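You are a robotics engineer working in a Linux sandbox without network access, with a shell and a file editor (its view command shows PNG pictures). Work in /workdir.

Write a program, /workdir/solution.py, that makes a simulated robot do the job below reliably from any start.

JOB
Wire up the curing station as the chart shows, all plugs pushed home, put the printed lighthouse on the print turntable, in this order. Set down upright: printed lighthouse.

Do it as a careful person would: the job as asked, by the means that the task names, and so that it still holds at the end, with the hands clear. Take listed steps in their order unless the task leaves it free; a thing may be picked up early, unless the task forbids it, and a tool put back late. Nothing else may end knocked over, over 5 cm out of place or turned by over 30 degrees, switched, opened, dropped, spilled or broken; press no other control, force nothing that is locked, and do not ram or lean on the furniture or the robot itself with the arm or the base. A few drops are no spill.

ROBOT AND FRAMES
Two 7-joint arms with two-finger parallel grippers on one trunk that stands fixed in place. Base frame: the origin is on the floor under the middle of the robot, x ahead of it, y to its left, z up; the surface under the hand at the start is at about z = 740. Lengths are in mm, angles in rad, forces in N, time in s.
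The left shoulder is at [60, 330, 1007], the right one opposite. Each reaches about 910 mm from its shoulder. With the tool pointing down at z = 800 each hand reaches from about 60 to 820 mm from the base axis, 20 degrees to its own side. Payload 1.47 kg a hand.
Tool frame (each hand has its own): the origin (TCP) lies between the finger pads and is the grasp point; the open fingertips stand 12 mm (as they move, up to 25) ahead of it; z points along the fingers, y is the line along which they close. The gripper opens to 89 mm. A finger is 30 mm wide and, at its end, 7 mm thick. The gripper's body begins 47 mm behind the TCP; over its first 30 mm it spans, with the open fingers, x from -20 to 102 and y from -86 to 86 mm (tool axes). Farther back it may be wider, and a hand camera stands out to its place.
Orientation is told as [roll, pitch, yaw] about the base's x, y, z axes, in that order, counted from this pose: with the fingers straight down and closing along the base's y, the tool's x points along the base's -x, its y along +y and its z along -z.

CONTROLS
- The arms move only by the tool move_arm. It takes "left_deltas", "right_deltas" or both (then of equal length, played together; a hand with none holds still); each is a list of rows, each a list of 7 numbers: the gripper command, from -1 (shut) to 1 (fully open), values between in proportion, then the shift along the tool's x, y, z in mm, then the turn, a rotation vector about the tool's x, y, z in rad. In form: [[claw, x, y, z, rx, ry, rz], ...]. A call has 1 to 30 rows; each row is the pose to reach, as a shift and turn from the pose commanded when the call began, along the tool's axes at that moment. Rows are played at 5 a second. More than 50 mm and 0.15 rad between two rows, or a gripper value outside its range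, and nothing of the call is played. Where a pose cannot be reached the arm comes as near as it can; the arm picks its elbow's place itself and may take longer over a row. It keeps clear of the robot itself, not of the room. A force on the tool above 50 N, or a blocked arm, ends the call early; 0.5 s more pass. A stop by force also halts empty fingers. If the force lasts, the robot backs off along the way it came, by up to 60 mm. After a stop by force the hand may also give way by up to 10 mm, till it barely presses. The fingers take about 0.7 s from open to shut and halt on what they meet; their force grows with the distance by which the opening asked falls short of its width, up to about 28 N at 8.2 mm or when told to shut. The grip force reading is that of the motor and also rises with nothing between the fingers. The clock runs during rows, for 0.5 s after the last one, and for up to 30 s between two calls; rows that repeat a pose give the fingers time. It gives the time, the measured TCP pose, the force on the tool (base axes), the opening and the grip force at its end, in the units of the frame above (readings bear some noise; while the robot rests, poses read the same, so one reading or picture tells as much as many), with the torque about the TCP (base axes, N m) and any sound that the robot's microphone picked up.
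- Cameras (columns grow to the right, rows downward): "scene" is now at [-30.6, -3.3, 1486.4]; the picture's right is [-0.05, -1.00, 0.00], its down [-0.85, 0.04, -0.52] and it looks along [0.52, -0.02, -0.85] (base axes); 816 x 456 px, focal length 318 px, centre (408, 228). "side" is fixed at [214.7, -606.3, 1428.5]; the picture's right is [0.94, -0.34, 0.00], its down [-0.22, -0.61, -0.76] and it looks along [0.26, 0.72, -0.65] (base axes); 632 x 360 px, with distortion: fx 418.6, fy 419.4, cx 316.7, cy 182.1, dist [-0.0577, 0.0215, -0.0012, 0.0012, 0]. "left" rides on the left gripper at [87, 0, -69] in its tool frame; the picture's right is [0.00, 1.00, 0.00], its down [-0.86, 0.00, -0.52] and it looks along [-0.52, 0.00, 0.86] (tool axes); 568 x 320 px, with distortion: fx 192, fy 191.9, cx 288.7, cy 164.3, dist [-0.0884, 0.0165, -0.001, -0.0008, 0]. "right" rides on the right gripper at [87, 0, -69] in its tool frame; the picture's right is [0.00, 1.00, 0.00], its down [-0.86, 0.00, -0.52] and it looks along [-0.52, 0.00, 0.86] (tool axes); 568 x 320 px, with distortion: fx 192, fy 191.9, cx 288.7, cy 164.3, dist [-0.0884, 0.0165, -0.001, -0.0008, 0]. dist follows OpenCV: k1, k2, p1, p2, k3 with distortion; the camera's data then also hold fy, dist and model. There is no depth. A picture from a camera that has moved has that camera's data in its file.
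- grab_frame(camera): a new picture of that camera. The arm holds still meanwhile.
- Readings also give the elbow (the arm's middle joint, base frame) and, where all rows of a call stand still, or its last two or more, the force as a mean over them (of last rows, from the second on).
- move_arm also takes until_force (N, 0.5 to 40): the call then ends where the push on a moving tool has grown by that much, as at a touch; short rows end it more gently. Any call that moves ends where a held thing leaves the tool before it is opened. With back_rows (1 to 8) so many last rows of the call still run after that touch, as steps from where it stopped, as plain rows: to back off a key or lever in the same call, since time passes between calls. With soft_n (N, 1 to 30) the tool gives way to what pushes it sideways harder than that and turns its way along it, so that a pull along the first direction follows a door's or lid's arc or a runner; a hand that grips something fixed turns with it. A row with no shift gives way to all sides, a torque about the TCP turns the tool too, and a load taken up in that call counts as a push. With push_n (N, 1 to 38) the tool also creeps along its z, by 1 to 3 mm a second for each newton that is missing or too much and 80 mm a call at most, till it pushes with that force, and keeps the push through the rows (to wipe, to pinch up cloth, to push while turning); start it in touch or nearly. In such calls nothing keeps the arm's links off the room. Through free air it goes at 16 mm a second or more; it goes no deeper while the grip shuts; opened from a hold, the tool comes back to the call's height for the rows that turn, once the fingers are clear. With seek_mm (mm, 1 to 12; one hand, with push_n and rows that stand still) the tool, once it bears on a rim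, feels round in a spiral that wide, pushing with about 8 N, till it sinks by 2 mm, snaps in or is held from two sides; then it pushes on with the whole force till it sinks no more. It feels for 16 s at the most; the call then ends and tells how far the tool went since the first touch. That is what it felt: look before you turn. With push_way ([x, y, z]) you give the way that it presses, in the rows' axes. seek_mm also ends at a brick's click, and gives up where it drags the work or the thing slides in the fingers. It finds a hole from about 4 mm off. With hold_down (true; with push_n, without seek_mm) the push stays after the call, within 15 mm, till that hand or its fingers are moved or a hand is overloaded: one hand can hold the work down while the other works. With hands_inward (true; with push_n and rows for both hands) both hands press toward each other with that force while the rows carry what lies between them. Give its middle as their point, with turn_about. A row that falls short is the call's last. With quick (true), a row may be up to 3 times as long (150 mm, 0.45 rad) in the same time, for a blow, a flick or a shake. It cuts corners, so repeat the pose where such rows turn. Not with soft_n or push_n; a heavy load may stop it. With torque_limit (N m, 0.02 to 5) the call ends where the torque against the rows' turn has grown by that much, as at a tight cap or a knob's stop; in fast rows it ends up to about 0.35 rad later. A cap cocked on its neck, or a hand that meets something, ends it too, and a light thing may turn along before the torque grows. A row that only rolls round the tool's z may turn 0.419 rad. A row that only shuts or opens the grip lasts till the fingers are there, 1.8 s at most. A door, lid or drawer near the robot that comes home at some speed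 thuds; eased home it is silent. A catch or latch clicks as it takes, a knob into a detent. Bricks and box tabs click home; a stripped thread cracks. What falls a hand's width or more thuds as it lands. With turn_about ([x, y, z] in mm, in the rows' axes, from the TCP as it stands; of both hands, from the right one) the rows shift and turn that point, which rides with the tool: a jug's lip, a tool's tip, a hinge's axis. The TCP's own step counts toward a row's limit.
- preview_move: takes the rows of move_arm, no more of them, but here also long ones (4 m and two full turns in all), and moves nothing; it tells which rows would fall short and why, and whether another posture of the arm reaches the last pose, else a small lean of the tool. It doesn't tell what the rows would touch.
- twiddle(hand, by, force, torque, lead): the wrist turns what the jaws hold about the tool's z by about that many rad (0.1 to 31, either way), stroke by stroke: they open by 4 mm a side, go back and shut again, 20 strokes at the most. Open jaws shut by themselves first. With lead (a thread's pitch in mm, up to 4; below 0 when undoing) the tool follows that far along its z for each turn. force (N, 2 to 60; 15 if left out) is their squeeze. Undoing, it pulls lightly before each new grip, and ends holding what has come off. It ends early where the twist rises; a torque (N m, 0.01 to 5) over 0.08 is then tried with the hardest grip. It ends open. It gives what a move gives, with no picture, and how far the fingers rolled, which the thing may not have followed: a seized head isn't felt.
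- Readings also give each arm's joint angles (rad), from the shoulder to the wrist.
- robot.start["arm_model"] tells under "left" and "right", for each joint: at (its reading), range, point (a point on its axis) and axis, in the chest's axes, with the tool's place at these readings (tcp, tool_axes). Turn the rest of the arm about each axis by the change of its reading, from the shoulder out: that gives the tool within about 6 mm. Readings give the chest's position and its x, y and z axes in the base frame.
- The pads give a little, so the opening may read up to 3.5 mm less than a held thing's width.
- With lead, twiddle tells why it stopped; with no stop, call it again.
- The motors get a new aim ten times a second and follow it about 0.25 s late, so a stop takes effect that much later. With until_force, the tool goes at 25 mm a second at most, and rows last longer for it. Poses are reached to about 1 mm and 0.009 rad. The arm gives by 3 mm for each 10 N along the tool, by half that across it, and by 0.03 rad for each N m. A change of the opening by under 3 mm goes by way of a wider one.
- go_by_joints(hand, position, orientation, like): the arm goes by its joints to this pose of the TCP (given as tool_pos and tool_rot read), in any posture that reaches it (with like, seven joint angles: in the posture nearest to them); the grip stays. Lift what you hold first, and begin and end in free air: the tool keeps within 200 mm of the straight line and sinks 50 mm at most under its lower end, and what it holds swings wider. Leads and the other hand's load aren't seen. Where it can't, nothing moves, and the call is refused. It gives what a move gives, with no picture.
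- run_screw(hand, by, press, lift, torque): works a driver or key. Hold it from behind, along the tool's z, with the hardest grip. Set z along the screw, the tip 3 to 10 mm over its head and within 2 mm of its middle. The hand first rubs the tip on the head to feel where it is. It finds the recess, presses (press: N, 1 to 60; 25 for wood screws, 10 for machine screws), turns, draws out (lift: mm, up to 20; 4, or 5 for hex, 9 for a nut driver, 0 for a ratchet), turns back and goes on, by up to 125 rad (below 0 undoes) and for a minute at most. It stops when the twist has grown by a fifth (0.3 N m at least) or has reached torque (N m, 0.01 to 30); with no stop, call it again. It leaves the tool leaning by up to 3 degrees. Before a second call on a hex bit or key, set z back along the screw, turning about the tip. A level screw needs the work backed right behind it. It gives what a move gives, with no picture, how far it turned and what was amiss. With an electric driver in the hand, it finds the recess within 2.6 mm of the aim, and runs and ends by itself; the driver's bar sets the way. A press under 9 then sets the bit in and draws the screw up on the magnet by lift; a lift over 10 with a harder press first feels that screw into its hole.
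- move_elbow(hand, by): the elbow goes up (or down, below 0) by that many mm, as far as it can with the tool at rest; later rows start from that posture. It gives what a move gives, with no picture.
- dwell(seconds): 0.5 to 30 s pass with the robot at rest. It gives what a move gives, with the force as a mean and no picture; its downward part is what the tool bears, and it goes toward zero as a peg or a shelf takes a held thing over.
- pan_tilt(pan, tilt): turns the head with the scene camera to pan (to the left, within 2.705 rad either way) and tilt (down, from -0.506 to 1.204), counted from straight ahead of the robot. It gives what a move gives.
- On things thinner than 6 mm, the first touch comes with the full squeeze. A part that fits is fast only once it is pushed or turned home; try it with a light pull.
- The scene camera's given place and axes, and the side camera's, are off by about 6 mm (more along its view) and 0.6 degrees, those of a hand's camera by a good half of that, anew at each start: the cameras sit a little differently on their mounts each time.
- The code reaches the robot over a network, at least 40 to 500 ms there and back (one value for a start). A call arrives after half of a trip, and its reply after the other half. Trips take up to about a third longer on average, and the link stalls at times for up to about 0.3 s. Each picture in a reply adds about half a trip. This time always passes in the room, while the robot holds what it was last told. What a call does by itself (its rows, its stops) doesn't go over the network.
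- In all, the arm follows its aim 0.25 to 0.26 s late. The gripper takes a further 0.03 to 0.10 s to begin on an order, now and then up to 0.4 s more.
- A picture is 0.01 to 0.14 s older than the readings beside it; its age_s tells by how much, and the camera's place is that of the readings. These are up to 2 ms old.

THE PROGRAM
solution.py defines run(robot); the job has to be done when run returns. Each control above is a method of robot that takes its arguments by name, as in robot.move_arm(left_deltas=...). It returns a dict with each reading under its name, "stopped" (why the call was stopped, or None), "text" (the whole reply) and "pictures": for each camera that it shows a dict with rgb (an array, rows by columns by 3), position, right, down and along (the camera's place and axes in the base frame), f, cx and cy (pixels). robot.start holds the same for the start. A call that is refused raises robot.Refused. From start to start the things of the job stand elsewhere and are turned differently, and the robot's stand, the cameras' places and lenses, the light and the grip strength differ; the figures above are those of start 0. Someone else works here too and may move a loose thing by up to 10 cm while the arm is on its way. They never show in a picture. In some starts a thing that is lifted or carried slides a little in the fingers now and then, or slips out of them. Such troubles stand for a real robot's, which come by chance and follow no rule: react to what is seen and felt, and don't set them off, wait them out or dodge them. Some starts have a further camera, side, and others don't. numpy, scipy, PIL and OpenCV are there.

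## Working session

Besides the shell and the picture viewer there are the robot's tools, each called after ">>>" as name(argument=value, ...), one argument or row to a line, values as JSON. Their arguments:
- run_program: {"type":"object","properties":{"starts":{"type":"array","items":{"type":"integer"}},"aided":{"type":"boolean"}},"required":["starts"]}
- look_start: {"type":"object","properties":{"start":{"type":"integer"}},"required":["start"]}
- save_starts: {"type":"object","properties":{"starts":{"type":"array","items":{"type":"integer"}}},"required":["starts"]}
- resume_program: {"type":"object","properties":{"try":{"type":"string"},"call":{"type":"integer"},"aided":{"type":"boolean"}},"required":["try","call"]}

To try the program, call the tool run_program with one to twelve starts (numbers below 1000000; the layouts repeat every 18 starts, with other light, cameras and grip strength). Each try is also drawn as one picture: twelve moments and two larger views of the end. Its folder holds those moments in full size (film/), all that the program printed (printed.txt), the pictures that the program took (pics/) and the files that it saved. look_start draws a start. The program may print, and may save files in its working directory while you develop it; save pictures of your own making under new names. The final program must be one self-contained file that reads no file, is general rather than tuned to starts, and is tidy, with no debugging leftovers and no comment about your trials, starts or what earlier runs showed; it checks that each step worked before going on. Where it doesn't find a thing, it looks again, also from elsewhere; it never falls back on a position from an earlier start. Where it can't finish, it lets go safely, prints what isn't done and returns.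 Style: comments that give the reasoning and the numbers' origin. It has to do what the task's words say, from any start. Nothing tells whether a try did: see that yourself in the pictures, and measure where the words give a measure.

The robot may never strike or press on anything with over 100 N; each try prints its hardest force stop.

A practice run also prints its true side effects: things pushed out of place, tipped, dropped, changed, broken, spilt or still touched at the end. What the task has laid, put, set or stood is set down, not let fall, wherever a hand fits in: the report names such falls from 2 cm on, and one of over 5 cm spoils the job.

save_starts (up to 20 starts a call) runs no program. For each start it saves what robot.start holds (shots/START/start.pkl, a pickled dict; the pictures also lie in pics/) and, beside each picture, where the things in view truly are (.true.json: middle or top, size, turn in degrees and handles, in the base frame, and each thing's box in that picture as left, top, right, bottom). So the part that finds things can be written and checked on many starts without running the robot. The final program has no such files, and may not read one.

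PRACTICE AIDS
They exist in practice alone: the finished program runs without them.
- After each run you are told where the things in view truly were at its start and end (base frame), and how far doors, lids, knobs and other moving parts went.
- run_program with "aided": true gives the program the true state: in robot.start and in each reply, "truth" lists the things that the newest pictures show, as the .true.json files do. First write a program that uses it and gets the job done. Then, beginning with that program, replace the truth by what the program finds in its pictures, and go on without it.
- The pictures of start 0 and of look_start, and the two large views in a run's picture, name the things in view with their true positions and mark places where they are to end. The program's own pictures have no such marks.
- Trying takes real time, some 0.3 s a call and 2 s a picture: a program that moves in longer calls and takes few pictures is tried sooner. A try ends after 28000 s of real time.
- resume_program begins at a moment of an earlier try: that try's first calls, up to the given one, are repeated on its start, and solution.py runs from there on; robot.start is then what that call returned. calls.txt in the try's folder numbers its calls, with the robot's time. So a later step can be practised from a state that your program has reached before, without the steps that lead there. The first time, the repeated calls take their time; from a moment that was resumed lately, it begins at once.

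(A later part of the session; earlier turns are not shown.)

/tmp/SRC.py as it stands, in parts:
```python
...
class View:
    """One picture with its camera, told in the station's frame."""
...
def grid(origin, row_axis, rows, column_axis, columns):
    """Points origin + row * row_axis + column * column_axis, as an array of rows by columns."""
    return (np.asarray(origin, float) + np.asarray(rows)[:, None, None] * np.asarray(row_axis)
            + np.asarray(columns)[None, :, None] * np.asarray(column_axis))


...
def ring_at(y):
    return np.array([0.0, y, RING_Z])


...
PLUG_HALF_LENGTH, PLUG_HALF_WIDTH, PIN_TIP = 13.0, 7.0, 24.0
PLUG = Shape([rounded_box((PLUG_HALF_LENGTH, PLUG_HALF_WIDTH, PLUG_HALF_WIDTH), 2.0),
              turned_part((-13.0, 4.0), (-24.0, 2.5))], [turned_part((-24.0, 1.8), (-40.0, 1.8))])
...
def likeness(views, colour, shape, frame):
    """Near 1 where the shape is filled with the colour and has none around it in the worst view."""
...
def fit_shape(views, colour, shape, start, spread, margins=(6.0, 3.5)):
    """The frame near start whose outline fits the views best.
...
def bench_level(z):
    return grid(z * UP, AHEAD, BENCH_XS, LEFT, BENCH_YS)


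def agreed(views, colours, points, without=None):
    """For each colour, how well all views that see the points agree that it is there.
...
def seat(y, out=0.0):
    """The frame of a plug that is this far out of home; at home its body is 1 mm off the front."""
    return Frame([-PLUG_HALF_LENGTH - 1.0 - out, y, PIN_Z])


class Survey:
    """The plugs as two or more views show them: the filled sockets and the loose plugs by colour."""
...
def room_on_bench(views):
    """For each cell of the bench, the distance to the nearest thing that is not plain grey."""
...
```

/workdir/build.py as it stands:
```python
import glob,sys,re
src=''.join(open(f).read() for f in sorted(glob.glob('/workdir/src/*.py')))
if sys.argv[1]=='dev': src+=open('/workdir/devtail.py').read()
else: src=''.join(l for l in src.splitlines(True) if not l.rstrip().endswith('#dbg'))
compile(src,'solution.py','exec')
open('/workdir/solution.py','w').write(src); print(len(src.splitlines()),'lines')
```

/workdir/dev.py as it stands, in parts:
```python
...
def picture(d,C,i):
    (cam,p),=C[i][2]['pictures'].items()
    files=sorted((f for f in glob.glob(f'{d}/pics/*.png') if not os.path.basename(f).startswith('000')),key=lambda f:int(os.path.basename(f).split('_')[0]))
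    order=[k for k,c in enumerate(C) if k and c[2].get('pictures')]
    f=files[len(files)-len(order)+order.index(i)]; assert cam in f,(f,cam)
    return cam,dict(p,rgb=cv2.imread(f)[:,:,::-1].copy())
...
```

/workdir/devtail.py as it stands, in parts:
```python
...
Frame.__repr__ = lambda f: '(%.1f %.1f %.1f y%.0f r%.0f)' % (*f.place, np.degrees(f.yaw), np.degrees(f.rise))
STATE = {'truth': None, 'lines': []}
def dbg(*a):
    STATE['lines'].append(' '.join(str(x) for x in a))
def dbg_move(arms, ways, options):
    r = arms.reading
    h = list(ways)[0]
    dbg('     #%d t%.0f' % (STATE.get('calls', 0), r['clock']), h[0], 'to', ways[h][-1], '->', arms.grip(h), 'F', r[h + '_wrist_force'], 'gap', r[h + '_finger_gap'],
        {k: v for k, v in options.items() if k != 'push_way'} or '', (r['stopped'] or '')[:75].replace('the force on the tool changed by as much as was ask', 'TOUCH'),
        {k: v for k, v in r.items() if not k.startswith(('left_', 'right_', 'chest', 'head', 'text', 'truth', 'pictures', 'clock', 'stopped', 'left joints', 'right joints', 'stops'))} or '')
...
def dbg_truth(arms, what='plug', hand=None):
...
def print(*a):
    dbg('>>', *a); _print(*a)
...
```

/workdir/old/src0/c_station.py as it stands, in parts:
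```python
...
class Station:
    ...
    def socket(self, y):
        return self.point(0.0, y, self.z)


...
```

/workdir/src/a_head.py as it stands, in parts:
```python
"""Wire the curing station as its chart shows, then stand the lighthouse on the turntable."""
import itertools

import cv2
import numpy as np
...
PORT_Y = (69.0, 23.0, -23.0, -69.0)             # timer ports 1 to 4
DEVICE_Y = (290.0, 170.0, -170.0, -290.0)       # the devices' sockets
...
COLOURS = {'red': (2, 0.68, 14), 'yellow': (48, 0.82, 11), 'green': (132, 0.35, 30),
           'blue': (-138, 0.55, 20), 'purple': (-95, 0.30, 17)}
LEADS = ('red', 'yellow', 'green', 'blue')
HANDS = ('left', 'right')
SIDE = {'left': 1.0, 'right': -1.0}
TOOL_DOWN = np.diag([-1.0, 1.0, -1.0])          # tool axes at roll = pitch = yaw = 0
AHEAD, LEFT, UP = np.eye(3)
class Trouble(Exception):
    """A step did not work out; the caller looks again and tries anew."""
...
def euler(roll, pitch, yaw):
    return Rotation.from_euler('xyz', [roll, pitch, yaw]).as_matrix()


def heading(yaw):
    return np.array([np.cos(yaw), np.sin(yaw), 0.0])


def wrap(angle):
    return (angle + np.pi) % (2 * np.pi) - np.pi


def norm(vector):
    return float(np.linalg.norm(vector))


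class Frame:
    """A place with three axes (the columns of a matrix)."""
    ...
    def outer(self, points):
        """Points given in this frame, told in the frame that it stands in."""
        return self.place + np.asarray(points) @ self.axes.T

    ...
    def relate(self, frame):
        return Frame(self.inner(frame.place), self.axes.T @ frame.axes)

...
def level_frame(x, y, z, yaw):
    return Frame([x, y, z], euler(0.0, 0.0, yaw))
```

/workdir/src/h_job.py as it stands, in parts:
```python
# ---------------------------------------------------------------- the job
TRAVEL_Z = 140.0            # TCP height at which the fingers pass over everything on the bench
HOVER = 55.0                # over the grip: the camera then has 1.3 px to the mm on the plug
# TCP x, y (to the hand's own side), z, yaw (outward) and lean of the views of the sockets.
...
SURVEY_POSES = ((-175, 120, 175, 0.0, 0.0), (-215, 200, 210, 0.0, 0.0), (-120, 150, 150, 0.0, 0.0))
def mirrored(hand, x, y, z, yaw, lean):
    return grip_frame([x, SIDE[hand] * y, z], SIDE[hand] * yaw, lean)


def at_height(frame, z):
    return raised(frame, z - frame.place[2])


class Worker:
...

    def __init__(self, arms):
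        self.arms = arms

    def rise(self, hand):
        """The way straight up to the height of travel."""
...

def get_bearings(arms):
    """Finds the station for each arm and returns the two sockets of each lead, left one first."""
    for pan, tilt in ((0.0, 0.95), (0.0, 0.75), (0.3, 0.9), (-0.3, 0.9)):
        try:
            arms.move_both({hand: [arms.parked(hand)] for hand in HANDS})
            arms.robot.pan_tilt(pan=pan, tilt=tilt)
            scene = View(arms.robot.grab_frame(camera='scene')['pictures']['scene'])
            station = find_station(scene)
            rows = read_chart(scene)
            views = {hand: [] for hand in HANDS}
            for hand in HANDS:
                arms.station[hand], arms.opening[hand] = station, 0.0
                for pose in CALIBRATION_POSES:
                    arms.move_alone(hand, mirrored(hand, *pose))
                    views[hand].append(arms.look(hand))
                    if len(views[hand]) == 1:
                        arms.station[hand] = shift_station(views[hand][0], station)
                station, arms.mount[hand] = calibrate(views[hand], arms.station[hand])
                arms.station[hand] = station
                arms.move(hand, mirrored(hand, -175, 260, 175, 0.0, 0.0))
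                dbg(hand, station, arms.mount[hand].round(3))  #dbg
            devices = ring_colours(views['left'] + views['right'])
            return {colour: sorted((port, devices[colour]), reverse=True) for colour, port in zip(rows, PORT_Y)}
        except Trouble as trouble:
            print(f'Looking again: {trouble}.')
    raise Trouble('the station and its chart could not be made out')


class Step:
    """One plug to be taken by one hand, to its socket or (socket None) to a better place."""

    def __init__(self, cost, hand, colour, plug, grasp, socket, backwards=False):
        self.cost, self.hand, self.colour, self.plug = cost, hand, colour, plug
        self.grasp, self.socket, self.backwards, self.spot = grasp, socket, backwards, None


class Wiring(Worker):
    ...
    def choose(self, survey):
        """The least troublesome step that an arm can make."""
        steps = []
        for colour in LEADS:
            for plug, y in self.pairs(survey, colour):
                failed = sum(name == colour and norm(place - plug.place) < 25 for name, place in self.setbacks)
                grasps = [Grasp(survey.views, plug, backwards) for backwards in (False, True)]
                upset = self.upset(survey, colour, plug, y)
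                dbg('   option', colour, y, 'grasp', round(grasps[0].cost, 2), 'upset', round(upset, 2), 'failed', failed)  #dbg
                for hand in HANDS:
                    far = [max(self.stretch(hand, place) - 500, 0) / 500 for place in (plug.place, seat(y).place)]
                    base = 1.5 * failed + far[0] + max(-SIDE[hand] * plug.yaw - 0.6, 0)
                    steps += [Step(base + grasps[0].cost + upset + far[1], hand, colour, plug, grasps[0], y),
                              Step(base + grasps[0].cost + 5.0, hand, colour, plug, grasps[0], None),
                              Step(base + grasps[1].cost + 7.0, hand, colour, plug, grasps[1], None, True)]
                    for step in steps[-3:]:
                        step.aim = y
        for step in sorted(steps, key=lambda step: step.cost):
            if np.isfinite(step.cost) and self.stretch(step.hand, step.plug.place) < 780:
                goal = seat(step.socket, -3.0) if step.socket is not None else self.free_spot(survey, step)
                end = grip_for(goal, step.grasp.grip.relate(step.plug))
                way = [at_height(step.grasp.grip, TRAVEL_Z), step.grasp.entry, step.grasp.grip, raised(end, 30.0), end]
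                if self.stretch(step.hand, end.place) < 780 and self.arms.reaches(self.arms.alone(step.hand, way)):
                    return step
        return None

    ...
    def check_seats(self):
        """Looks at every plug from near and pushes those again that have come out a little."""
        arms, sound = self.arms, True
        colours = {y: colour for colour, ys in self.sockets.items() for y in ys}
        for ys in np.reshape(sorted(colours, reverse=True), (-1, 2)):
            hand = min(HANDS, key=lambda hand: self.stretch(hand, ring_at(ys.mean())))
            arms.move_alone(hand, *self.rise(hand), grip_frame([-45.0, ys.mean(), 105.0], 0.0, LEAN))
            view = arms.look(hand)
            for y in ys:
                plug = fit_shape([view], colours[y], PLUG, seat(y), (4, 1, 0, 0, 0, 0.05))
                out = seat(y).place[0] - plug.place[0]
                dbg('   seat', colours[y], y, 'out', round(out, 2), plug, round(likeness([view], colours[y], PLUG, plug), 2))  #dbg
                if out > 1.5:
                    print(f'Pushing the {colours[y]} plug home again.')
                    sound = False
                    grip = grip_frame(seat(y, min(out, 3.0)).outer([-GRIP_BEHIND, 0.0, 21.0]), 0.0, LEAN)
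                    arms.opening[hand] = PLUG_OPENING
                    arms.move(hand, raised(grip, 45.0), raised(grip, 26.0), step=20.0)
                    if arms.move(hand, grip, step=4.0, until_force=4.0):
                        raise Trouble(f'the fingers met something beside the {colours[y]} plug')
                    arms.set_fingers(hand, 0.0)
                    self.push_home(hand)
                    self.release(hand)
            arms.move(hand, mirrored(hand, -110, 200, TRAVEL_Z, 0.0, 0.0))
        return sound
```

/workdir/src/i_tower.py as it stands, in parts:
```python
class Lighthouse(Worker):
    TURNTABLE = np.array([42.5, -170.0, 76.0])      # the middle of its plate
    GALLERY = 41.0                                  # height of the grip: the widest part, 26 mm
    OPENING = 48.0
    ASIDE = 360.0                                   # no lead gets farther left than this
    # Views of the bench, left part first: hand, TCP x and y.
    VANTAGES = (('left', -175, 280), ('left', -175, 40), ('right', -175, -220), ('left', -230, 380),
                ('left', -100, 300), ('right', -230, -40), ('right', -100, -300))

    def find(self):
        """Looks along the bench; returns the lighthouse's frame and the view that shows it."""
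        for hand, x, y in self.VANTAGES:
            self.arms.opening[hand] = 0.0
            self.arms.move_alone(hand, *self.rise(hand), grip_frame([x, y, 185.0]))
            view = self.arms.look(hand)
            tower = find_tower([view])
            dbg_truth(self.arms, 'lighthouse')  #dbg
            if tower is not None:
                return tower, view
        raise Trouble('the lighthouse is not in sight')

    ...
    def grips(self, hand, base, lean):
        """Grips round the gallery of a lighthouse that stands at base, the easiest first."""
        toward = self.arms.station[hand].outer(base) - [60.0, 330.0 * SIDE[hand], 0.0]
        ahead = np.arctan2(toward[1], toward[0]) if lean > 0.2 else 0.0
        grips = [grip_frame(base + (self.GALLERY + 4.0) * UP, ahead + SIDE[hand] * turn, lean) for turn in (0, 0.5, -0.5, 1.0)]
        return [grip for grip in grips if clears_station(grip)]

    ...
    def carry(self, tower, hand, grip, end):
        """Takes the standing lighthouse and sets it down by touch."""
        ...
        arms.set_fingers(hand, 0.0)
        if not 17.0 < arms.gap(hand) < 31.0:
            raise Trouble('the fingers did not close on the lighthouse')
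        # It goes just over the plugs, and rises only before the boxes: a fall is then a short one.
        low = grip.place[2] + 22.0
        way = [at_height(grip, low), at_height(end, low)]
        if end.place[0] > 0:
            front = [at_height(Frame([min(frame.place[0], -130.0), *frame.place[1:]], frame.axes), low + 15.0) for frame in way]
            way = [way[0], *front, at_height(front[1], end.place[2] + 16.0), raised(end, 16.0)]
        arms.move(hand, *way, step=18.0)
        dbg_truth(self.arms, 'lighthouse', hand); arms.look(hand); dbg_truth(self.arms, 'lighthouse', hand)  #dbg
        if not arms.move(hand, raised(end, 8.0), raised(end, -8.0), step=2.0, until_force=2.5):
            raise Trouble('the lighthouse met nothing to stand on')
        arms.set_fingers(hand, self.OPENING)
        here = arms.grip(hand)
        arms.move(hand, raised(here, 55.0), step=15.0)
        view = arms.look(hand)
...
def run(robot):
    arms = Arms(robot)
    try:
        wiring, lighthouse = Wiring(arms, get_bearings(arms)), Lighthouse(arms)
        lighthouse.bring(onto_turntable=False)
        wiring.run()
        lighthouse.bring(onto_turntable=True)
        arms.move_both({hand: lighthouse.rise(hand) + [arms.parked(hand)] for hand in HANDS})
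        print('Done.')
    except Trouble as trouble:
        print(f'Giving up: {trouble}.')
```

View /workdir/v/s.png

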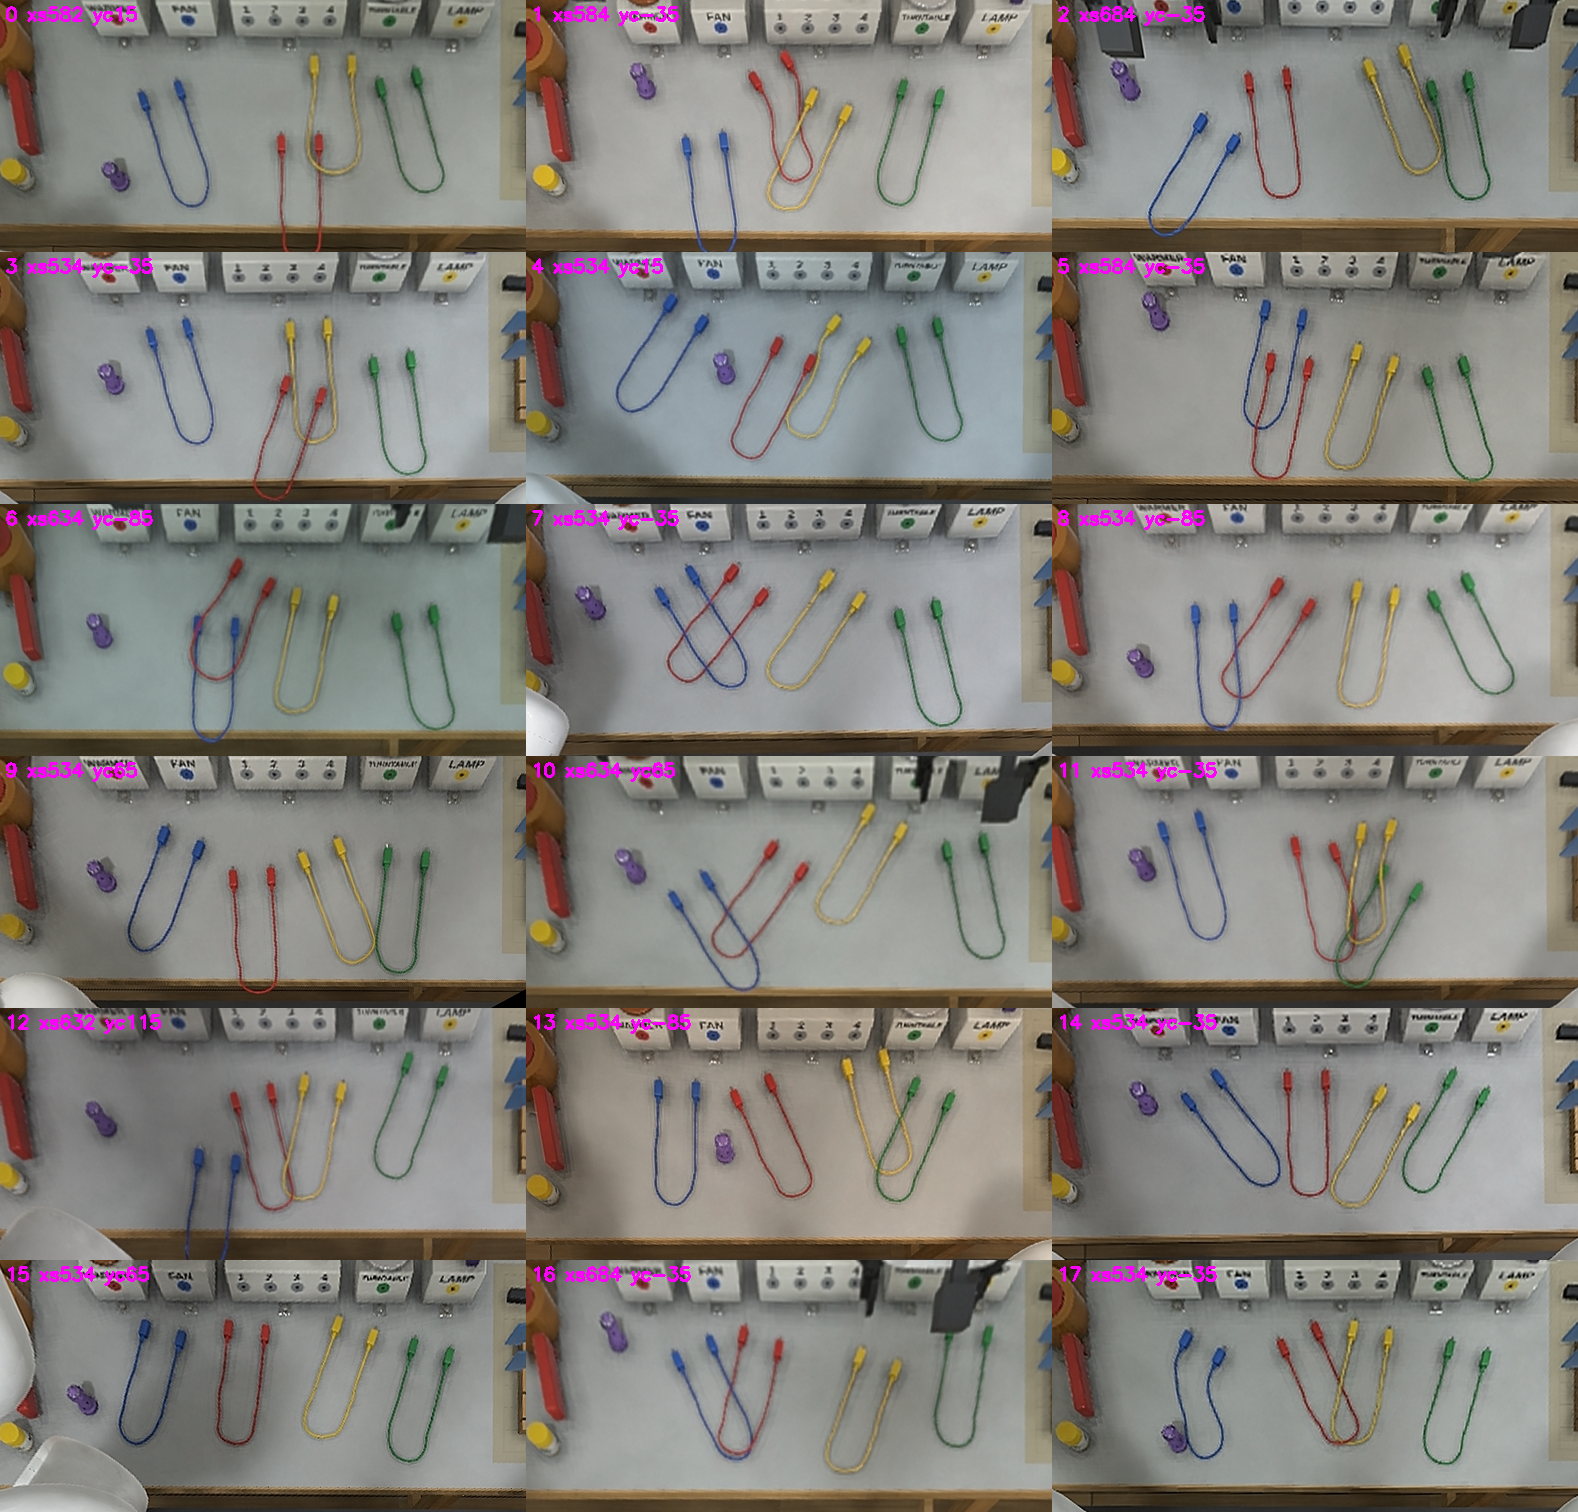

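```bash
cd /workdir && mkdir -p old && cp -r src old/src_006 && cat > src/f_grasp.py <<'E'
# ---------------------------------------------------------------- planning a grasp
# A grip frame has its origin at the TCP; unturned, the fingers point down, close along y, and the
# hand camera is behind (-x).  The narrowly opened fingertips end this far below the TCP.
FINGER_LENGTH, FINGER_HALF_WIDTH, FINGER_THICKNESS = 24.7, 15.0, 7.0
TIPS_BEHIND = 5.0           # of a plug's middle, so that its nose stands 3 mm out of the fingers
DEEP, SHALLOW = 1.4, 4.8    # fingertips over the bench; the second clears a 3.6 mm cable
PLUG_OPENING = 24.0
# The hand bulges 46 mm forward above the fingers, so it leans back while it plugs in: a little to
# miss the fan, which stands 25 mm behind the fronts, and more for the lamp's panel, flush with them.
LEAN, LAMP_LEAN, LAMP_Y = 0.12, 0.35, DEVICE_Y[3]

# The fingers come down at the entry and close at the grip; covered: a cable lies over the nose.
Grasp = namedtuple('Grasp', 'cost opening entry grip covered')


def lean_at(y):
    return LAMP_LEAN if y == LAMP_Y else LEAN


def grip_frame(place, yaw=0.0, lean=0.0):
    """With lean the fingertips point forward, away from the camera."""
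    return Frame(place, euler(0.0, -lean, yaw))


def shifted(frame, by):
    return Frame(frame.place + by, frame.axes)


def raised(frame, by):
    return shifted(frame, by * UP)


def at_height(frame, z):
    return raised(frame, z - frame.place[2])


def tip_drop(lean):
    """How far the fingers' lowest corner lies under the TCP."""
    return FINGER_LENGTH * np.cos(lean) + FINGER_HALF_WIDTH * abs(np.sin(lean))


def plug_grip(plug, lean):
    """The grip that takes in nearly the whole height of a plug's body."""
    return plug.carry(grip_frame([-TIPS_BEHIND - FINGER_LENGTH * np.sin(lean), 0.0,
                                  DEEP - PLUG_HALF_WIDTH + tip_drop(lean)], 0.0, lean))


def grip_for(target, held):
    """The grip frame that brings a thing, held as given, to the target frame."""
    return target.carry(held.relate(Frame()))


def clears_station(grip):
    """Whether fingers, knuckles, body and camera stay off the boxes and what stands on them."""
    points = [[x, side * y, z] for side in (-1, 1) for x, y, z in (
        (15, 21, -25), (-15, 21, -25), (18, 36, 20), (-18, 36, 20), (20, 55, 47), (-20, 55, 47),
        (25, 65, 77), (-25, 65, 77), (46, 15, 85), (40, 45, 110), (-102, 45, 47), (-110, 45, 80))]
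    x, y, z = grip.outer(points).T
    # The boxes are 70 high, knob and plates 82, fan and lamp 165.
    boxes = (np.abs(y) < 350) & ((x > -2) & (z < 72) | (x > 12) & (z < 84))
    tall = (x > 22) & (np.abs(y - 170) < 55) | (x > 0) & (np.abs(y + 315) < 40)
    return not np.any(boxes | tall & (z < 165))


class Surroundings:
    """What lies round a plug, mapped along and across it: flat on the bench, and raised."""
    STEP = 1.5
    ALONG, ACROSS = np.arange(-90.0, 90.1, STEP), np.arange(-30.0, 30.1, STEP)

    def __init__(self, views, plug):
        self.plug = plug
        ground = level_frame(*plug.place[:2], max(plug.place[2] - PLUG_HALF_WIDTH, 0.0), plug.yaw)
        layers = [agreed(views, COLOURS, ground.outer(grid(z * UP, AHEAD, self.ALONG, LEFT, self.ACROSS)), plug).max(0)
                  for z in np.arange(2.0, 45.0, 3.0)]
        self.low, self.high = (ndimage.uniform_filter(np.max(part, 0), 2) for part in (layers[:2], layers[2:]))

    def grasp(self, lean, backwards=False):
        """The best way for the fingers to get round the plug.

        They come down where nothing raised lies under them and slide along the plug, which pushes a
        cable that lies over it out of the way.  They pass over cables that are flat on the bench.
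        """
        way = -1 if backwards else 1
        low, high = self.low[::way, ::way], self.high[::way, ::way]
        covered = high[(self.ALONG > 0) & (self.ALONG < 30)][:, np.abs(self.ACROSS) < 14].max() > 0.3
        # The footprint of a fingertip, with 1 to 2 mm to spare all round.
        size = round((2 * FINGER_HALF_WIDTH + 4) / self.STEP), round((FINGER_THICKNESS + 1) / self.STEP)
        low, high = ndimage.maximum_filter(low, size), ndimage.maximum_filter(high, size)
        tilt = way * np.clip(self.plug.rise, -0.2, 0.2)
        grip = plug_grip(Frame(self.plug.place, euler(0.0, -tilt, self.plug.yaw + np.pi * backwards)), lean)

        def under_fingers(layer, slide, aside, opening):
            across = aside + np.array([-0.5, 0.5]) * (opening + FINGER_THICKNESS)
            return float(layer[np.searchsorted(self.ALONG + self.STEP / 2, slide - TIPS_BEHIND),
                               np.searchsorted(self.ACROSS + self.STEP / 2, across)].max())

        def frame_at(slide, aside, tips):
            frame = shifted(grip, euler(0.0, 0.0, grip.yaw) @ [slide, aside, 0.0])
            return at_height(frame, max(grip.place[2], tips + tip_drop(grip.rise)))

        best = Grasp(np.inf, PLUG_OPENING, grip, grip, covered)
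        for slide in np.arange(-60.0, 55.0, 3.0):
            end = np.clip(slide, -6.0, 0.0)
            if not (clears_station(frame_at(slide, 0.0, DEEP)) and clears_station(frame_at(end, 0.0, DEEP))):
                continue
            for opening, aside in ((PLUG_OPENING, 0.0), (20.0, 0.0), (PLUG_OPENING, -2.5), (PLUG_OPENING, 2.5)):
                blocked = np.clip(under_fingers(high, slide, aside, opening) - 0.2, 0, 0.3) / 0.3
                flat = slide == end and max(under_fingers(low, slide, aside, opening), blocked) < 0.25
                tips = DEEP if flat else SHALLOW
                # Steeply leaning fingers that are also shallow would hold little more than an edge.
                cost = (4.0 * blocked + abs(slide) / 60 + 0.6 * (slide != end) + 0.1 * (aside != 0 or opening < PLUG_OPENING)
                        + 1.5 * (lean > LEAN and not flat))
                if cost < best.cost:
                    best = Grasp(cost, opening, frame_at(slide, aside, tips), frame_at(end, 0.0, tips),
                                 covered or (slide < end and blocked < 0.3))
        return best


E
python3 - <<'E'
import re
p='/workdir/src/a_head.py'; s=open(p).read()
s=s.replace("import itertools\n","import itertools\nfrom collections import namedtuple\n"); open(p,'w').write(s)
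E
cat > src/g_arms.py <<'E'
# ---------------------------------------------------------------- the arms
TRAVEL_Z = 140.0            # TCP height at which the fingers pass over everything on the bench


class Arms:
    """Moves the hands through grip frames given in the station's frame."""

    def __init__(self, robot):
        self.robot, self.reading = robot, robot.start
        self.station = {hand: Frame() for hand in HANDS}
        self.mount = {hand: np.zeros(6) for hand in HANDS}
        self.opening = {hand: self.gap(hand) for hand in HANDS}
        self.heard = ''

    def grip(self, hand):
        return self.station[hand].relate(Frame(self.reading[f'{hand}_tool_pos'], euler(*self.reading[f'{hand}_tool_rot'])))

    def gap(self, hand):
        return self.reading[f'{hand}_finger_gap']

    def look(self, hand):
        return View(self.robot.grab_frame(camera=hand)['pictures'][hand], self.station[hand], self.mount[hand])

    def from_shoulder(self, hand, places):
        """The level way from the hand's shoulder to the places."""
        return (self.station[hand].outer(places) - [60.0, 330.0 * SIDE[hand], 0.0])[..., :2]

    def stretch(self, hand, places):
        """The arm reaches about 725 mm from its shoulder with the tool down."""
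        return np.linalg.norm(self.from_shoulder(hand, places), axis=-1)

    def parked(self, hand):
        """High beside the robot: out of the other arm's way and of the scene camera's sight."""
        return self.station[hand].relate(Frame([330.0, 400.0 * SIDE[hand], 1050.0]))

    def rise(self, hand):
        """The way straight up to the height of travel."""
        here = self.grip(hand)
        return [at_height(here, TRAVEL_Z)] if here.place[2] < TRAVEL_Z - 10 else []

    def alone(self, hand, way):
        """The ways of both hands: one rises and goes its way, the other gets out of it."""
        other = HANDS[1 - HANDS.index(hand)]
        return {hand: self.rise(hand) + list(way), other: self.rise(other) + [self.parked(other)]}

    def _between(self, hand, way, step, turn):
        """Frames from the present one along the way, at most step and turn apart."""
        def coordinates(frame):
            roll, pitch, yaw = Rotation.from_matrix(frame.axes).as_euler('xyz')
            # The wrist turns far outward but little inward, so yaw is counted accordingly.
            return np.array([*frame.place, roll, pitch, SIDE[hand] * (wrap(SIDE[hand] * yaw - 1.3) + 1.3)])

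        corners = [coordinates(frame) for frame in [self.grip(hand)] + list(way)]
        frames = []
        for start, end in zip(corners, corners[1:]):
            count = int(max(norm(end[:3] - start[:3]) / step, np.abs(end[3:] - start[3:]).sum() / turn)) + 1
            frames += [Frame(at[:3], euler(*at[3:])) for at in np.linspace(start, end, count + 1)[1:]]
        return frames

    def _rows(self, hand, start, frames):
        claw = float(np.clip(self.opening[hand] / 44.5 - 1, -1, 1))
        steps = [start.relate(frame) for frame in frames]
        return [[claw, *(TOOL_DOWN @ step.place).tolist(),
                 *(TOOL_DOWN @ Rotation.from_matrix(step.axes).as_rotvec()).tolist()] for step in steps]

    def _paths(self, ways, step, turn):
        paths = {hand: self._between(hand, way, step, turn) for hand, way in ways.items()}
        length = max(map(len, paths.values()))
        return {hand: path + path[-1:] * (length - len(path)) for hand, path in paths.items()}

    def _play(self, starts, paths, **options):
        """One call of move_arm; returns why it was stopped, if it was."""
        try:
            self.reading = self.robot.move_arm(**options, **{
                f'{hand}_deltas': self._rows(hand, starts[hand], path) for hand, path in paths.items()})
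        except self.robot.Refused as refusal:
            raise Trouble(f'a move was refused ({refusal})')
        self.heard += self.reading.get('heard') or ''
        dbg_move(self, paths, options)  #dbg
        return self.reading['stopped']

    def reaches(self, ways):
        paths = self._paths(ways, 400.0, 0.8)
        try:
            reply = self.robot.preview_move(**{f'{hand}_deltas': self._rows(hand, self.grip(hand), path[:30])
                                               for hand, path in paths.items()})
        except self.robot.Refused:
            return False
        dbg('   preview', {k: v for k, v in reply.items() if 'short' in k} or reply['text'][:60])  #dbg
        return not any('fall short' in key for key in reply)

    def move_both(self, ways, step=45.0, **options):
        """Plays the ways; tells whether the touch that until_force asks for ended them."""
        paths = self._paths(ways, step, 0.13)
        if step > 10.0:         # after quick rows the arm needs one more to settle
            paths = {hand: path + path[-1:] for hand, path in paths.items()}
        starts = {hand: self.grip(hand) for hand in ways}
        while any(paths.values()):
            stopped = self._play(starts, {hand: path[:30] for hand, path in paths.items()}, **options)
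            if stopped and 'as much as was asked' in stopped:
                return True
            if stopped:
                raise Trouble(stopped)
            starts = {hand: path[:30][-1] for hand, path in paths.items()}
            paths = {hand: path[30:] for hand, path in paths.items()}
        if not options and any(norm(self.grip(hand).place - way[-1].place) > 12.0 for hand, way in ways.items()):
            raise Trouble('an arm fell short of its goal')
        return False

    def move(self, hand, *way, step=45.0, **options):
        return self.move_both({hand: way}, step, **options)

    def move_alone(self, hand, *way):
        self.move_both(self.alone(hand, way))

    def set_fingers(self, hand, opening):
        self.opening[hand] = opening
        self.move(hand, self.grip(hand), step=1.0)

    def seek(self, hand):
        """Feels for a hole ahead and pushes into it; the caller judges by the outcome."""
        here = self.grip(hand)
        self._play({hand: here}, {hand: [here]}, push_n=20.0, seek_mm=5.0, push_way=(TOOL_DOWN @ here.axes[0]).tolist())

    def ease(self, hand):
        """Takes a lasting forward push off, or the hand would spring ahead as the fingers open."""
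        for _ in range(4):
            force = (self.reading[f'{hand}_wrist_force'] @ self.station[hand].axes)[0]
            if force > -4.0:
                return
            self.move(hand, shifted(self.grip(hand), force / 2.6 * AHEAD), step=10.0)   # it gives 1 mm for 2.2 N


E
python3 - <<'E'
p='/workdir/src/h_job.py'; s=open(p).read()
head=s[:s.index('class Step:')]
head=head.replace("TRAVEL_Z = 140.0            # TCP height at which the fingers pass over everything on the bench\n","")
a=head.index('def at_height'); b=head.index('def get_bearings')
head=head[:a]+head[b:]
head=head.replace("arms.move_both({hand: [arms.parked(hand)] for hand in HANDS})","arms.move_both({hand: arms.rise(hand) + [arms.parked(hand)] for hand in HANDS})")
body='''# One plug to be taken by one hand: direct to its socket, or else to a better place on the bench.
Step = namedtuple('Step', 'cost hand colour plug socket direct backwards grasp')


class Wiring:
    ROUNDS = 34             # eight plugs, and room for several new tries at each
    PIN_DEPTH = PIN_TIP - PLUG_HALF_LENGTH - 1.0
    CARRY_Z = 85.0          # TCP height at which a held plug passes over the seated ones' cables

    def __init__(self, arms, sockets):
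        self.arms, self.sockets = arms, sockets
        self.colours = {y: colour for colour, ys in sockets.items() for y in ys}
        self.filled = set()
        self.setbacks = []      # colour and place of each plug that has been tried

    def missing(self):
        return [f'the {colour} lead\\'s {"timer" if y in PORT_Y else "device"} end'
                for y, colour in self.colours.items() if y not in self.filled]

    def run(self):
        vantage = 0
        for _ in range(self.ROUNDS):
            try:
                survey = self.survey(SURVEY_POSES[vantage % len(SURVEY_POSES)])
                if not self.missing() and self.check_seats():
                    return
                step = self.choose(survey)
                vantage = 0 if step else vantage + 1
                if step:
                    self.take_step(step, survey)
            except Trouble as trouble:
                print(f'Trying anew: {trouble}.')
                self.let_go()
        raise Trouble('the wiring does not come right')

    def survey(self, pose):
        arms = self.arms
        arms.opening.update(left=0.0, right=0.0)        # shut fingers hide the least
        arms.move_both({hand: arms.rise(hand) + [mirrored(hand, *pose)] for hand in HANDS})
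        if max(map(arms.gap, HANDS)) > 2.0:
            raise Trouble('a lead hangs in the fingers')
        survey = Survey([arms.look(hand) for hand in HANDS], self.sockets)
        dbg('SURVEY filled', sorted(survey.filled)); dbg_truth(self.arms)  #dbg
        self.filled = survey.filled
        return survey

    # ------------------------------------------------------------ which plug next
    def pairs(self, survey, colour):
        """Each loose plug of a lead with its socket, so that the lead's legs do not cross."""
        plugs, free = survey.loose[colour], [y for y in self.sockets[colour] if y not in survey.filled]
        if len(plugs) == 2:
            left = np.cross(UP, plugs[0].axes[:, 0] + plugs[1].axes[:, 0]) + LEFT
            plugs = sorted(plugs, key=lambda plug: -plug.place @ left)
        elif plugs:
            free = [min(free, key=lambda y: abs(y - plugs[0].place[1]))]
        return list(zip(plugs, free))

    def upset(self, survey, colour, plug, y):
        """How much harder plugging this one in would make it to get at the others."""
        cost = 0.0
        for name, others in survey.loose.items():
            for other in others:
                if other is plug:
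                    continue
                x, aside = other.place[0], other.place[1] - y
                # The cable will hang from the socket and come down on what lies before it.
                cost += np.clip((160 + x) / 80, 0, 1) * np.clip((60 - abs(aside)) / 30, 0, 1)
                if name == colour:
                    # Its own other leg is best left well to its proper side, but not dragged.
                    apart = aside if y == self.sockets[colour][1] else -aside
                    cost += np.clip((80 - apart) / 50, 0, 2) + max(np.hypot(x, aside) - 180, 0) / 150
        return cost + 0.4 * (len(survey.loose[colour]) == 2)

    def choose(self, survey):
        """The least troublesome step that an arm can make."""
        arms, steps = self.arms, []
        for colour in LEADS:
            for plug, y in self.pairs(survey, colour):
                around = Surroundings(survey.views, plug)
                direct, aside, backwards = around.grasp(lean_at(y)), around.grasp(LEAN), around.grasp(LEAN, True)
                tried = sum(name == colour and norm(place - plug.place) < 25 for name, place in self.setbacks)
                upset = self.upset(survey, colour, plug, y)
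                dbg('   option', colour, y, 'grasp', round(direct.cost, 2), 'upset', round(upset, 2), 'tried', tried)  #dbg
                for hand in HANDS:
                    far = np.maximum(arms.stretch(hand, [plug.place, seat(y).place]) - 500, 0) / 500
                    base = 1.5 * tried + far[0] + max(-SIDE[hand] * plug.yaw - 0.6, 0)
                    steps += [Step(base + direct.cost + upset + far[1], hand, colour, plug, y, True, False, direct),
                              Step(base + aside.cost + 5.0, hand, colour, plug, y, False, False, aside),
                              Step(base + backwards.cost + 7.0, hand, colour, plug, y, False, True, backwards)]
        for step in sorted(steps, key=lambda step: step.cost):
            grip = step.grasp.grip
            if np.isfinite(step.cost) and arms.stretch(step.hand, grip.place) < 780:
                end = grip_for(seat(step.socket, -3.0) if step.direct else self.free_spot(survey, step), grip.relate(step.plug))
                way = [at_height(grip, TRAVEL_Z), step.grasp.entry, grip, raised(end, 30.0), end]
                if arms.stretch(step.hand, end.place) < 800 and arms.reaches(arms.alone(step.hand, way)):
                    return step
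        return None

    def free_spot(self, survey, step):
        """Where to lay a plug down: on bare bench, pin towards the boxes, near its socket."""
        points = bench_level(PLUG_HALF_WIDTH)
        x, y = points[..., 0], points[..., 1]
        score = np.minimum(room_on_bench(survey.views), 45.0) - 0.08 * np.abs(y - step.socket) - 0.05 * np.abs(x + 110)
        score -= np.maximum([self.arms.stretch(step.hand, points) - 700, x + 80, -240 - x, np.abs(y) - 310], 0).sum(0)
        ends = [plug.place for plug in survey.loose[step.colour] if plug is not step.plug]
        for end in ends + [seat(at).place for at in self.sockets[step.colour] if at in survey.filled]:
            # The cable is 400 mm long and needs some of that for its bends.
            apart = np.linalg.norm(points - end, axis=2)
            score -= np.maximum(apart - 270, 0) + 0.5 * np.maximum(90 - apart, 0)
        return Frame(points[np.unravel_index(score.argmax(), score.shape)])

    # ------------------------------------------------------------ one plug
    def take_step(self, step, survey):
        dbg('STEP', step.hand, step.colour, step.plug, 'to', step.socket, '' if step.direct else 'ASIDE', 'cost', round(step.cost, 2))  #dbg
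        self.setbacks.append((step.colour, step.plug.place))
        plug, views = self.sight_plug(step, survey)
        grasp = Surroundings(views, plug).grasp(lean_at(step.socket) if step.direct else LEAN, step.backwards)
        if not np.isfinite(grasp.cost):
            raise Trouble(f'the {step.colour} plug lies too near the boxes')
        dbg('   grasp', round(grasp.cost, 2), grasp.opening, plug.relate(grasp.entry), 'covered', grasp.covered)  #dbg
        held = self.pick_plug(step.hand, step.colour, plug, grasp)
        if not (step.direct and self.plug_in(step.hand, held, step.socket)):
            self.lay_down(step.hand, grip_for(self.free_spot(survey, step), held))

    def sight_plug(self, step, survey):
        """Brings the hand over the plug; returns the plug's frame as seen from near, and the views."""
        arms, hand, colour = self.arms, step.hand, step.colour
        arms.opening[hand] = PLUG_OPENING
        hover = raised(step.grasp.grip, HOVER)
        arms.move_alone(hand, at_height(hover, TRAVEL_Z), hover)
        near = [arms.look(hand)]
        plug = fit_shape(near, colour, PLUG, step.plug, (6, 6, 0, 0, 0, 0.2), (9.0, 3.5))
        if likeness(near, colour, PLUG, plug) < 0.55 or norm(plug.place - step.plug.place) > 9.0:
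            raise Trouble(f'the {colour} plug is no longer where it was')

        def lies_flat():
            return plug.place[2] < PLUG_HALF_WIDTH + 1.3 and abs(plug.rise) < 0.06

        plug = fit_shape(survey.views + near, colour, PLUG, plug, (3, 3, 3, 0, 0.1, 0.1), (3.5,))
        dbg('   3 views', plug); dbg_truth(self.arms, colour)  #dbg
        if not lies_flat():
            # It may rest on a cable; a second near view, from the side, tells its height and tilt.
            beside = [raised(shifted(hover, way * 70.0 * hover.axes[:, 1]), 10.0) for way in (-1, 1)]
            arms.move(hand, min(beside, key=lambda frame: frame.place[0] + 0.3 * arms.stretch(hand, frame.place)))
            near.append(arms.look(hand))
            arms.move(hand, hover)
            plug = fit_shape(near, colour, PLUG, plug, (3, 3, 3, 0, 0.1, 0.1), (3.5,))
            dbg('   2 near views', plug)  #dbg
        if lies_flat():
            flat = level_frame(*plug.place[:2], PLUG_HALF_WIDTH, plug.yaw)
            plug = fit_shape(near, colour, PLUG, flat, (3, 3, 0, 0, 0, 0.1), (3.5,))
        return plug, survey.views + near

    def pick_plug(self, hand, colour, plug, grasp):
        """Takes the plug off the bench and returns its frame in the grip."""
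        arms, grip = self.arms, grasp.grip
        arms.opening[hand] = grasp.opening
        arms.move(hand, at_height(grasp.entry, arms.grip(hand).place[2]), raised(grasp.entry, 24.0), step=15.0)
        if arms.move(hand, grasp.entry, step=4.0, until_force=4.0):
            if arms.grip(hand).place[2] > grasp.entry.place[2] + 5.0:
                raise Trouble(f'the fingers met something over the {colour} plug')
            # They stand on a cable; a little higher they let it lie and still reach the plug.
            grip = at_height(grip, arms.grip(hand).place[2] + 1.0)
            arms.move(hand, at_height(grasp.entry, grip.place[2]), step=4.0)
        if norm((grip.place - grasp.entry.place)[:2]) > 3.0:
            arms.move(hand, grip, step=4.0, until_force=6.0)

        # The plug may have been nudged on the way, so the last word is that of a new picture.
        for corrections in range(3):
            view, here = arms.look(hand), arms.grip(hand)
            now = fit_shape([view], colour, PLUG, plug, (6, 4, 0, 0, 0, 0.2))
            wanted = at_height(now.carry(plug.relate(grip)), here.place[2])
            miss = here.relate(wanted)
            dbg('   before closing', now, round(likeness([view], colour, PLUG, now), 2), 'miss', miss)  #dbg
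            if likeness([view], colour, PLUG, now) < 0.5 or abs(miss.place[1]) > 7.0 or abs(miss.yaw) > 0.5:
                raise Trouble(f'the {colour} plug is not between the fingers')
            if abs(miss.place[0]) < 2.5:
                break
            if corrections == 2:
                raise Trouble(f'the {colour} plug gives way before the fingers')
            arms.move(hand, wanted, step=4.0, until_force=6.0)
        # The body is 14 mm wide.  A first closing to just that finds a stray cable without crushing it.
        for opening in (13.0, 0.0):
            arms.set_fingers(hand, opening)
            if not 12.5 < arms.gap(hand) < 14.8:
                raise Trouble(f'the fingers did not close on the {colour} plug alone')

        # Closing centres the plug and turns it into line; its place along the fingers stays.
        here = arms.grip(hand)
        held = here.relate(now)
        held = Frame(held.place * [1, 0, 1], euler(0.0, -held.rise, np.pi * (held.axes[0, 0] < 0)))
        way = [raised(here, 4.0)]
        if grasp.covered:       # the nose is drawn out from under the cable before it is lifted
            way.append(shifted(way[0], -35.0 * heading(here.yaw)))
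        arms.move(hand, *way, at_height(way[-1], self.CARRY_Z), step=12.0)
        return held

    def plug_in(self, hand, held, y):
        """Carries the held plug to its socket and pushes it home; False if it is still in the hand."""
        arms, colour = self.arms, self.colours[y]
        before = grip_for(seat(y, self.PIN_DEPTH + 28.0), held)
        # Turning near the boxes would swing the hand against them.
        clear = shifted(before, -20.0 * AHEAD)
        arms.move(hand, at_height(clear, self.CARRY_Z), before, step=20.0)
        if arms.gap(hand) < 11.0:
            raise Trouble(f'the {colour} plug slipped out of the fingers')
        view, here = arms.look(hand), arms.grip(hand)
        now = fit_shape([view], colour, PLUG, here.carry(held), (4, 0.5, 0, 0, 0, 0))
        dbg('   in hand', held, 'slip', here.carry(held).relate(now), round(likeness([view], colour, PLUG, now), 2)); dbg_truth(self.arms, colour, hand)  #dbg
        if likeness([view], colour, PLUG, now) < 0.6 or norm(here.carry(held).place - now.place) > 5.0:
            print(f'The {colour} plug has shifted in the fingers.')
            return False
        held = here.relate(now)

        def out():
            """How far the plug is out of home, if it has kept its place in the fingers."""
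            return seat(y).place[0] - arms.grip(hand).outer(held.place)[0]

        arms.heard = ''
        if not arms.move(hand, grip_for(seat(y, self.PIN_DEPTH + 5.0), held), step=5.0, until_force=8.0):
            # Firm enough for the catch, but a pin that meets the rim does not shift the plug in the grip.
            arms.move(hand, grip_for(seat(y, self.PIN_DEPTH + 2.0), held), grip_for(seat(y, -9.0), held),
                      step=2.0, until_force=15.0)
            if 'snap' not in arms.heard:
                dbg('   SEEK from', round(out(), 1))  #dbg
                arms.ease(hand)
                arms.seek(hand)
            arms.ease(hand)
        snapped, left_out = 'snap' in arms.heard, out()
        dbg('   home', snapped, 'depth', round(left_out, 1))  #dbg
        if not snapped and left_out > 4.0:
            print(f'The {colour} plug did not go in.')
            arms.move(hand, shifted(arms.grip(hand), -45.0 * AHEAD), step=8.0)
            return False
        self.release(hand, PLUG_OPENING)
        if not snapped or left_out > 2.5:
            self.check_seat(hand, arms.look(hand), y)
        return True

    def release(self, hand, opening):
        self.arms.set_fingers(hand, opening)
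        self.arms.move(hand, raised(self.arms.grip(hand), 45.0), step=20.0)

    def drop_off(self, hand):
        """Lets go on the bench.  The cable turns a freed plug, which then jams between narrow fingers."""
        arms, low = self.arms, self.arms.grip(hand)
        for opening in (45.0, 70.0):
            self.release(hand, opening)
            arms.set_fingers(hand, 9.0)
            if arms.gap(hand) < 11.0:
                return
            arms.move(hand, low, step=5.0, until_force=3.0)
        self.release(hand, 70.0)

    def lay_down(self, hand, grip):
        arms = self.arms
        arms.move(hand, at_height(arms.grip(hand), self.CARRY_Z), at_height(grip, self.CARRY_Z), raised(grip, 22.0), step=20.0)
        arms.move(hand, raised(grip, -3.0), step=4.0, until_force=3.0)
        self.drop_off(hand)

    def let_go(self):
        """After a setback: lays a plug that is still held on the bench and lifts the hands."""
        arms = self.arms
        for hand in HANDS:
            here = arms.grip(hand)
            try:
                if arms.opening[hand] == 0.0 and arms.gap(hand) > 2.0 and here.place[2] > 45.0:
                    clear = shifted(here, min(-90.0 - here.place[0], 0.0) * AHEAD)
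                    arms.move(hand, clear, step=10.0)
                    arms.move(hand, at_height(clear, tip_drop(here.rise) + DEEP), step=5.0, until_force=3.0)
                    self.drop_off(hand)
                elif here.place[2] < 45.0 and here.place[0] < -50.0:
                    self.drop_off(hand)
                elif here.place[2] < self.CARRY_Z:
                    self.release(hand, PLUG_OPENING)
            except Trouble as trouble:
                print(f'While letting go: {trouble}.')

    # ------------------------------------------------------------ are they home?
    def check_seat(self, hand, view, y):
        """Tells whether the view shows the plug home; if not, it is pushed in again."""
        arms, colour = self.arms, self.colours[y]
        plug = fit_shape([view], colour, PLUG, seat(y), (4, 1, 0, 0, 0, 0.05))
        out = seat(y).place[0] - plug.place[0]
        dbg('   seat', colour, y, 'out', round(out, 2), plug, round(likeness([view], colour, PLUG, plug), 2))  #dbg
        if likeness([view], colour, PLUG, plug) < 0.5:
            raise Trouble(f'the {colour} plug is not in its socket')
        if out < 1.5:
            return True
        print(f'Pushing the {colour} plug home again.')
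        grip = plug_grip(seat(y, min(out, 4.0) + 1.0), lean_at(y))
        arms.opening[hand] = PLUG_OPENING
        arms.move(hand, at_height(grip, arms.grip(hand).place[2]), raised(grip, 26.0), step=20.0)
        if arms.move(hand, grip, step=4.0, until_force=4.0):
            raise Trouble(f'the fingers met something beside the {colour} plug')
        arms.set_fingers(hand, 0.0)
        arms.move(hand, shifted(grip, 20.0 * AHEAD), step=2.0, until_force=20.0)
        arms.ease(hand)
        self.release(hand, PLUG_OPENING)
        return False

    def check_seats(self):
        """Looks at every plug from near, since a pull on a cable can draw one out a little."""
        arms, sound = self.arms, True
        arms.opening.update(left=0.0, right=0.0)
        for ys in np.reshape(sorted(self.colours, reverse=True), (-1, 2)):
            hand = min(HANDS, key=lambda hand: arms.stretch(hand, ring_at(ys.mean())))
            arms.move_alone(hand, grip_frame([-50.0, ys.mean(), TRAVEL_Z], 0.0, LEAN), grip_frame([-50.0, ys.mean(), 105.0], 0.0, LEAN))
            view = arms.look(hand)
            dbg_truth(self.arms)  #dbg
            sound &= all([self.check_seat(hand, view, y) for y in ys])
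        return sound


'''
open(p,'w').write(head+body)

p='/workdir/src/i_tower.py'; s=open(p).read()
s=s.replace("class Lighthouse(Worker):","class Lighthouse:")
s=s.replace("    def find(self):","    def __init__(self, arms):\n        self.arms = arms\n\n    def find(self):")
s=s.replace("*self.rise(hand), ","").replace("self.stretch(","self.arms.stretch(").replace("lighthouse.rise(hand)","arms.rise(hand)")
s=s.replace("toward = self.arms.station[hand].outer(base) - [60.0, 330.0 * SIDE[hand], 0.0]","toward = self.arms.from_shoulder(hand, base)")
open(p,'w').write(s)
p='/workdir/devtail.py'; s=open(p).read()
s=s.replace("STATE = {","Wiring.ROUNDS = 18\nSTATE = {",1)
open(p,'w').write(s)
E
python3 build.py dev; sed -n 1,45p src/h_job.py
```

```text
1342 lines
# ---------------------------------------------------------------- the job
HOVER = 55.0                # over the grip: the camera then has 1.3 px to the mm on the plug
# TCP x, y (to the hand's own side), z, yaw (outward) and lean of the views of the sockets.
CALIBRATION_POSES = ((-150, 150, 140, -0.4, 0.5), (-70, 120, 98, 0.35, 0.1),
                     (-110, -20, 160, -0.2, 0.0), (-90, 60, 98, 0.0, 0.35))
# From the first pose both hand cameras together see the bench from its edge to the sockets.
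SURVEY_POSES = ((-175, 120, 175, 0.0, 0.0), (-215, 200, 210, 0.0, 0.0), (-120, 150, 150, 0.0, 0.0))


def mirrored(hand, x, y, z, yaw, lean):
    return grip_frame([x, SIDE[hand] * y, z], SIDE[hand] * yaw, lean)


def get_bearings(arms):
    """Finds the station for each arm and returns the two sockets of each lead, left one first."""
    for pan, tilt in ((0.0, 0.95), (0.0, 0.75), (0.3, 0.9), (-0.3, 0.9)):
        try:
            arms.move_both({hand: arms.rise(hand) + [arms.parked(hand)] for hand in HANDS})
            arms.robot.pan_tilt(pan=pan, tilt=tilt)
            scene = View(arms.robot.grab_frame(camera='scene')['pictures']['scene'])
            station = find_station(scene)
            rows = read_chart(scene)
            views = {hand: [] for hand in HANDS}
            for hand in HANDS:
                arms.station[hand], arms.opening[hand] = station, 0.0
                for pose in CALIBRATION_POSES:
                    arms.move_alone(hand, mirrored(hand, *pose))
                    views[hand].append(arms.look(hand))
                    if len(views[hand]) == 1:
                        arms.station[hand] = shift_station(views[hand][0], station)
                station, arms.mount[hand] = calibrate(views[hand], arms.station[hand])
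                arms.station[hand] = station
                arms.move(hand, mirrored(hand, -175, 260, 175, 0.0, 0.0))
                dbg(hand, station, arms.mount[hand].round(3))  #dbg
            devices = ring_colours(views['left'] + views['right'])
            return {colour: sorted((port, devices[colour]), reverse=True) for colour, port in zip(rows, PORT_Y)}
        except Trouble as trouble:
            print(f'Looking again: {trouble}.')
    raise Trouble('the station and its chart could not be made out')


# One plug to be taken by one hand: direct to its socket, or else to a better place on the bench.
Step = namedtuple('Step', 'cost hand colour plug socket direct backwards grasp')
```

```bash
cd /workdir && python3 - <<'E'
p='/workdir/src/h_job.py'; s=open(p).read()
s=s.replace("if likeness(near, colour, PLUG, plug) < 0.55 or","if likeness(near, colour, PLUG, plug) < 0.66 or")
s=s.replace("if likeness([view], colour, PLUG, now) < 0.5 or abs(miss","if likeness([view], colour, PLUG, now) < 0.6 or abs(miss")
open(p,'w').write(s)
p='/workdir/src/i_tower.py'; s=open(p).read()
s=s.replace("-130.0","-150.0").replace("end.place[2] + 16.0), raised(end, 16.0)","end.place[2] + 20.0), raised(end, 20.0)")
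open(p,'w').write(s)
E
python3 build.py dev; python3 -m pyflakes solution.py 2>/dev/null | head
```

```text
1342 lines
```

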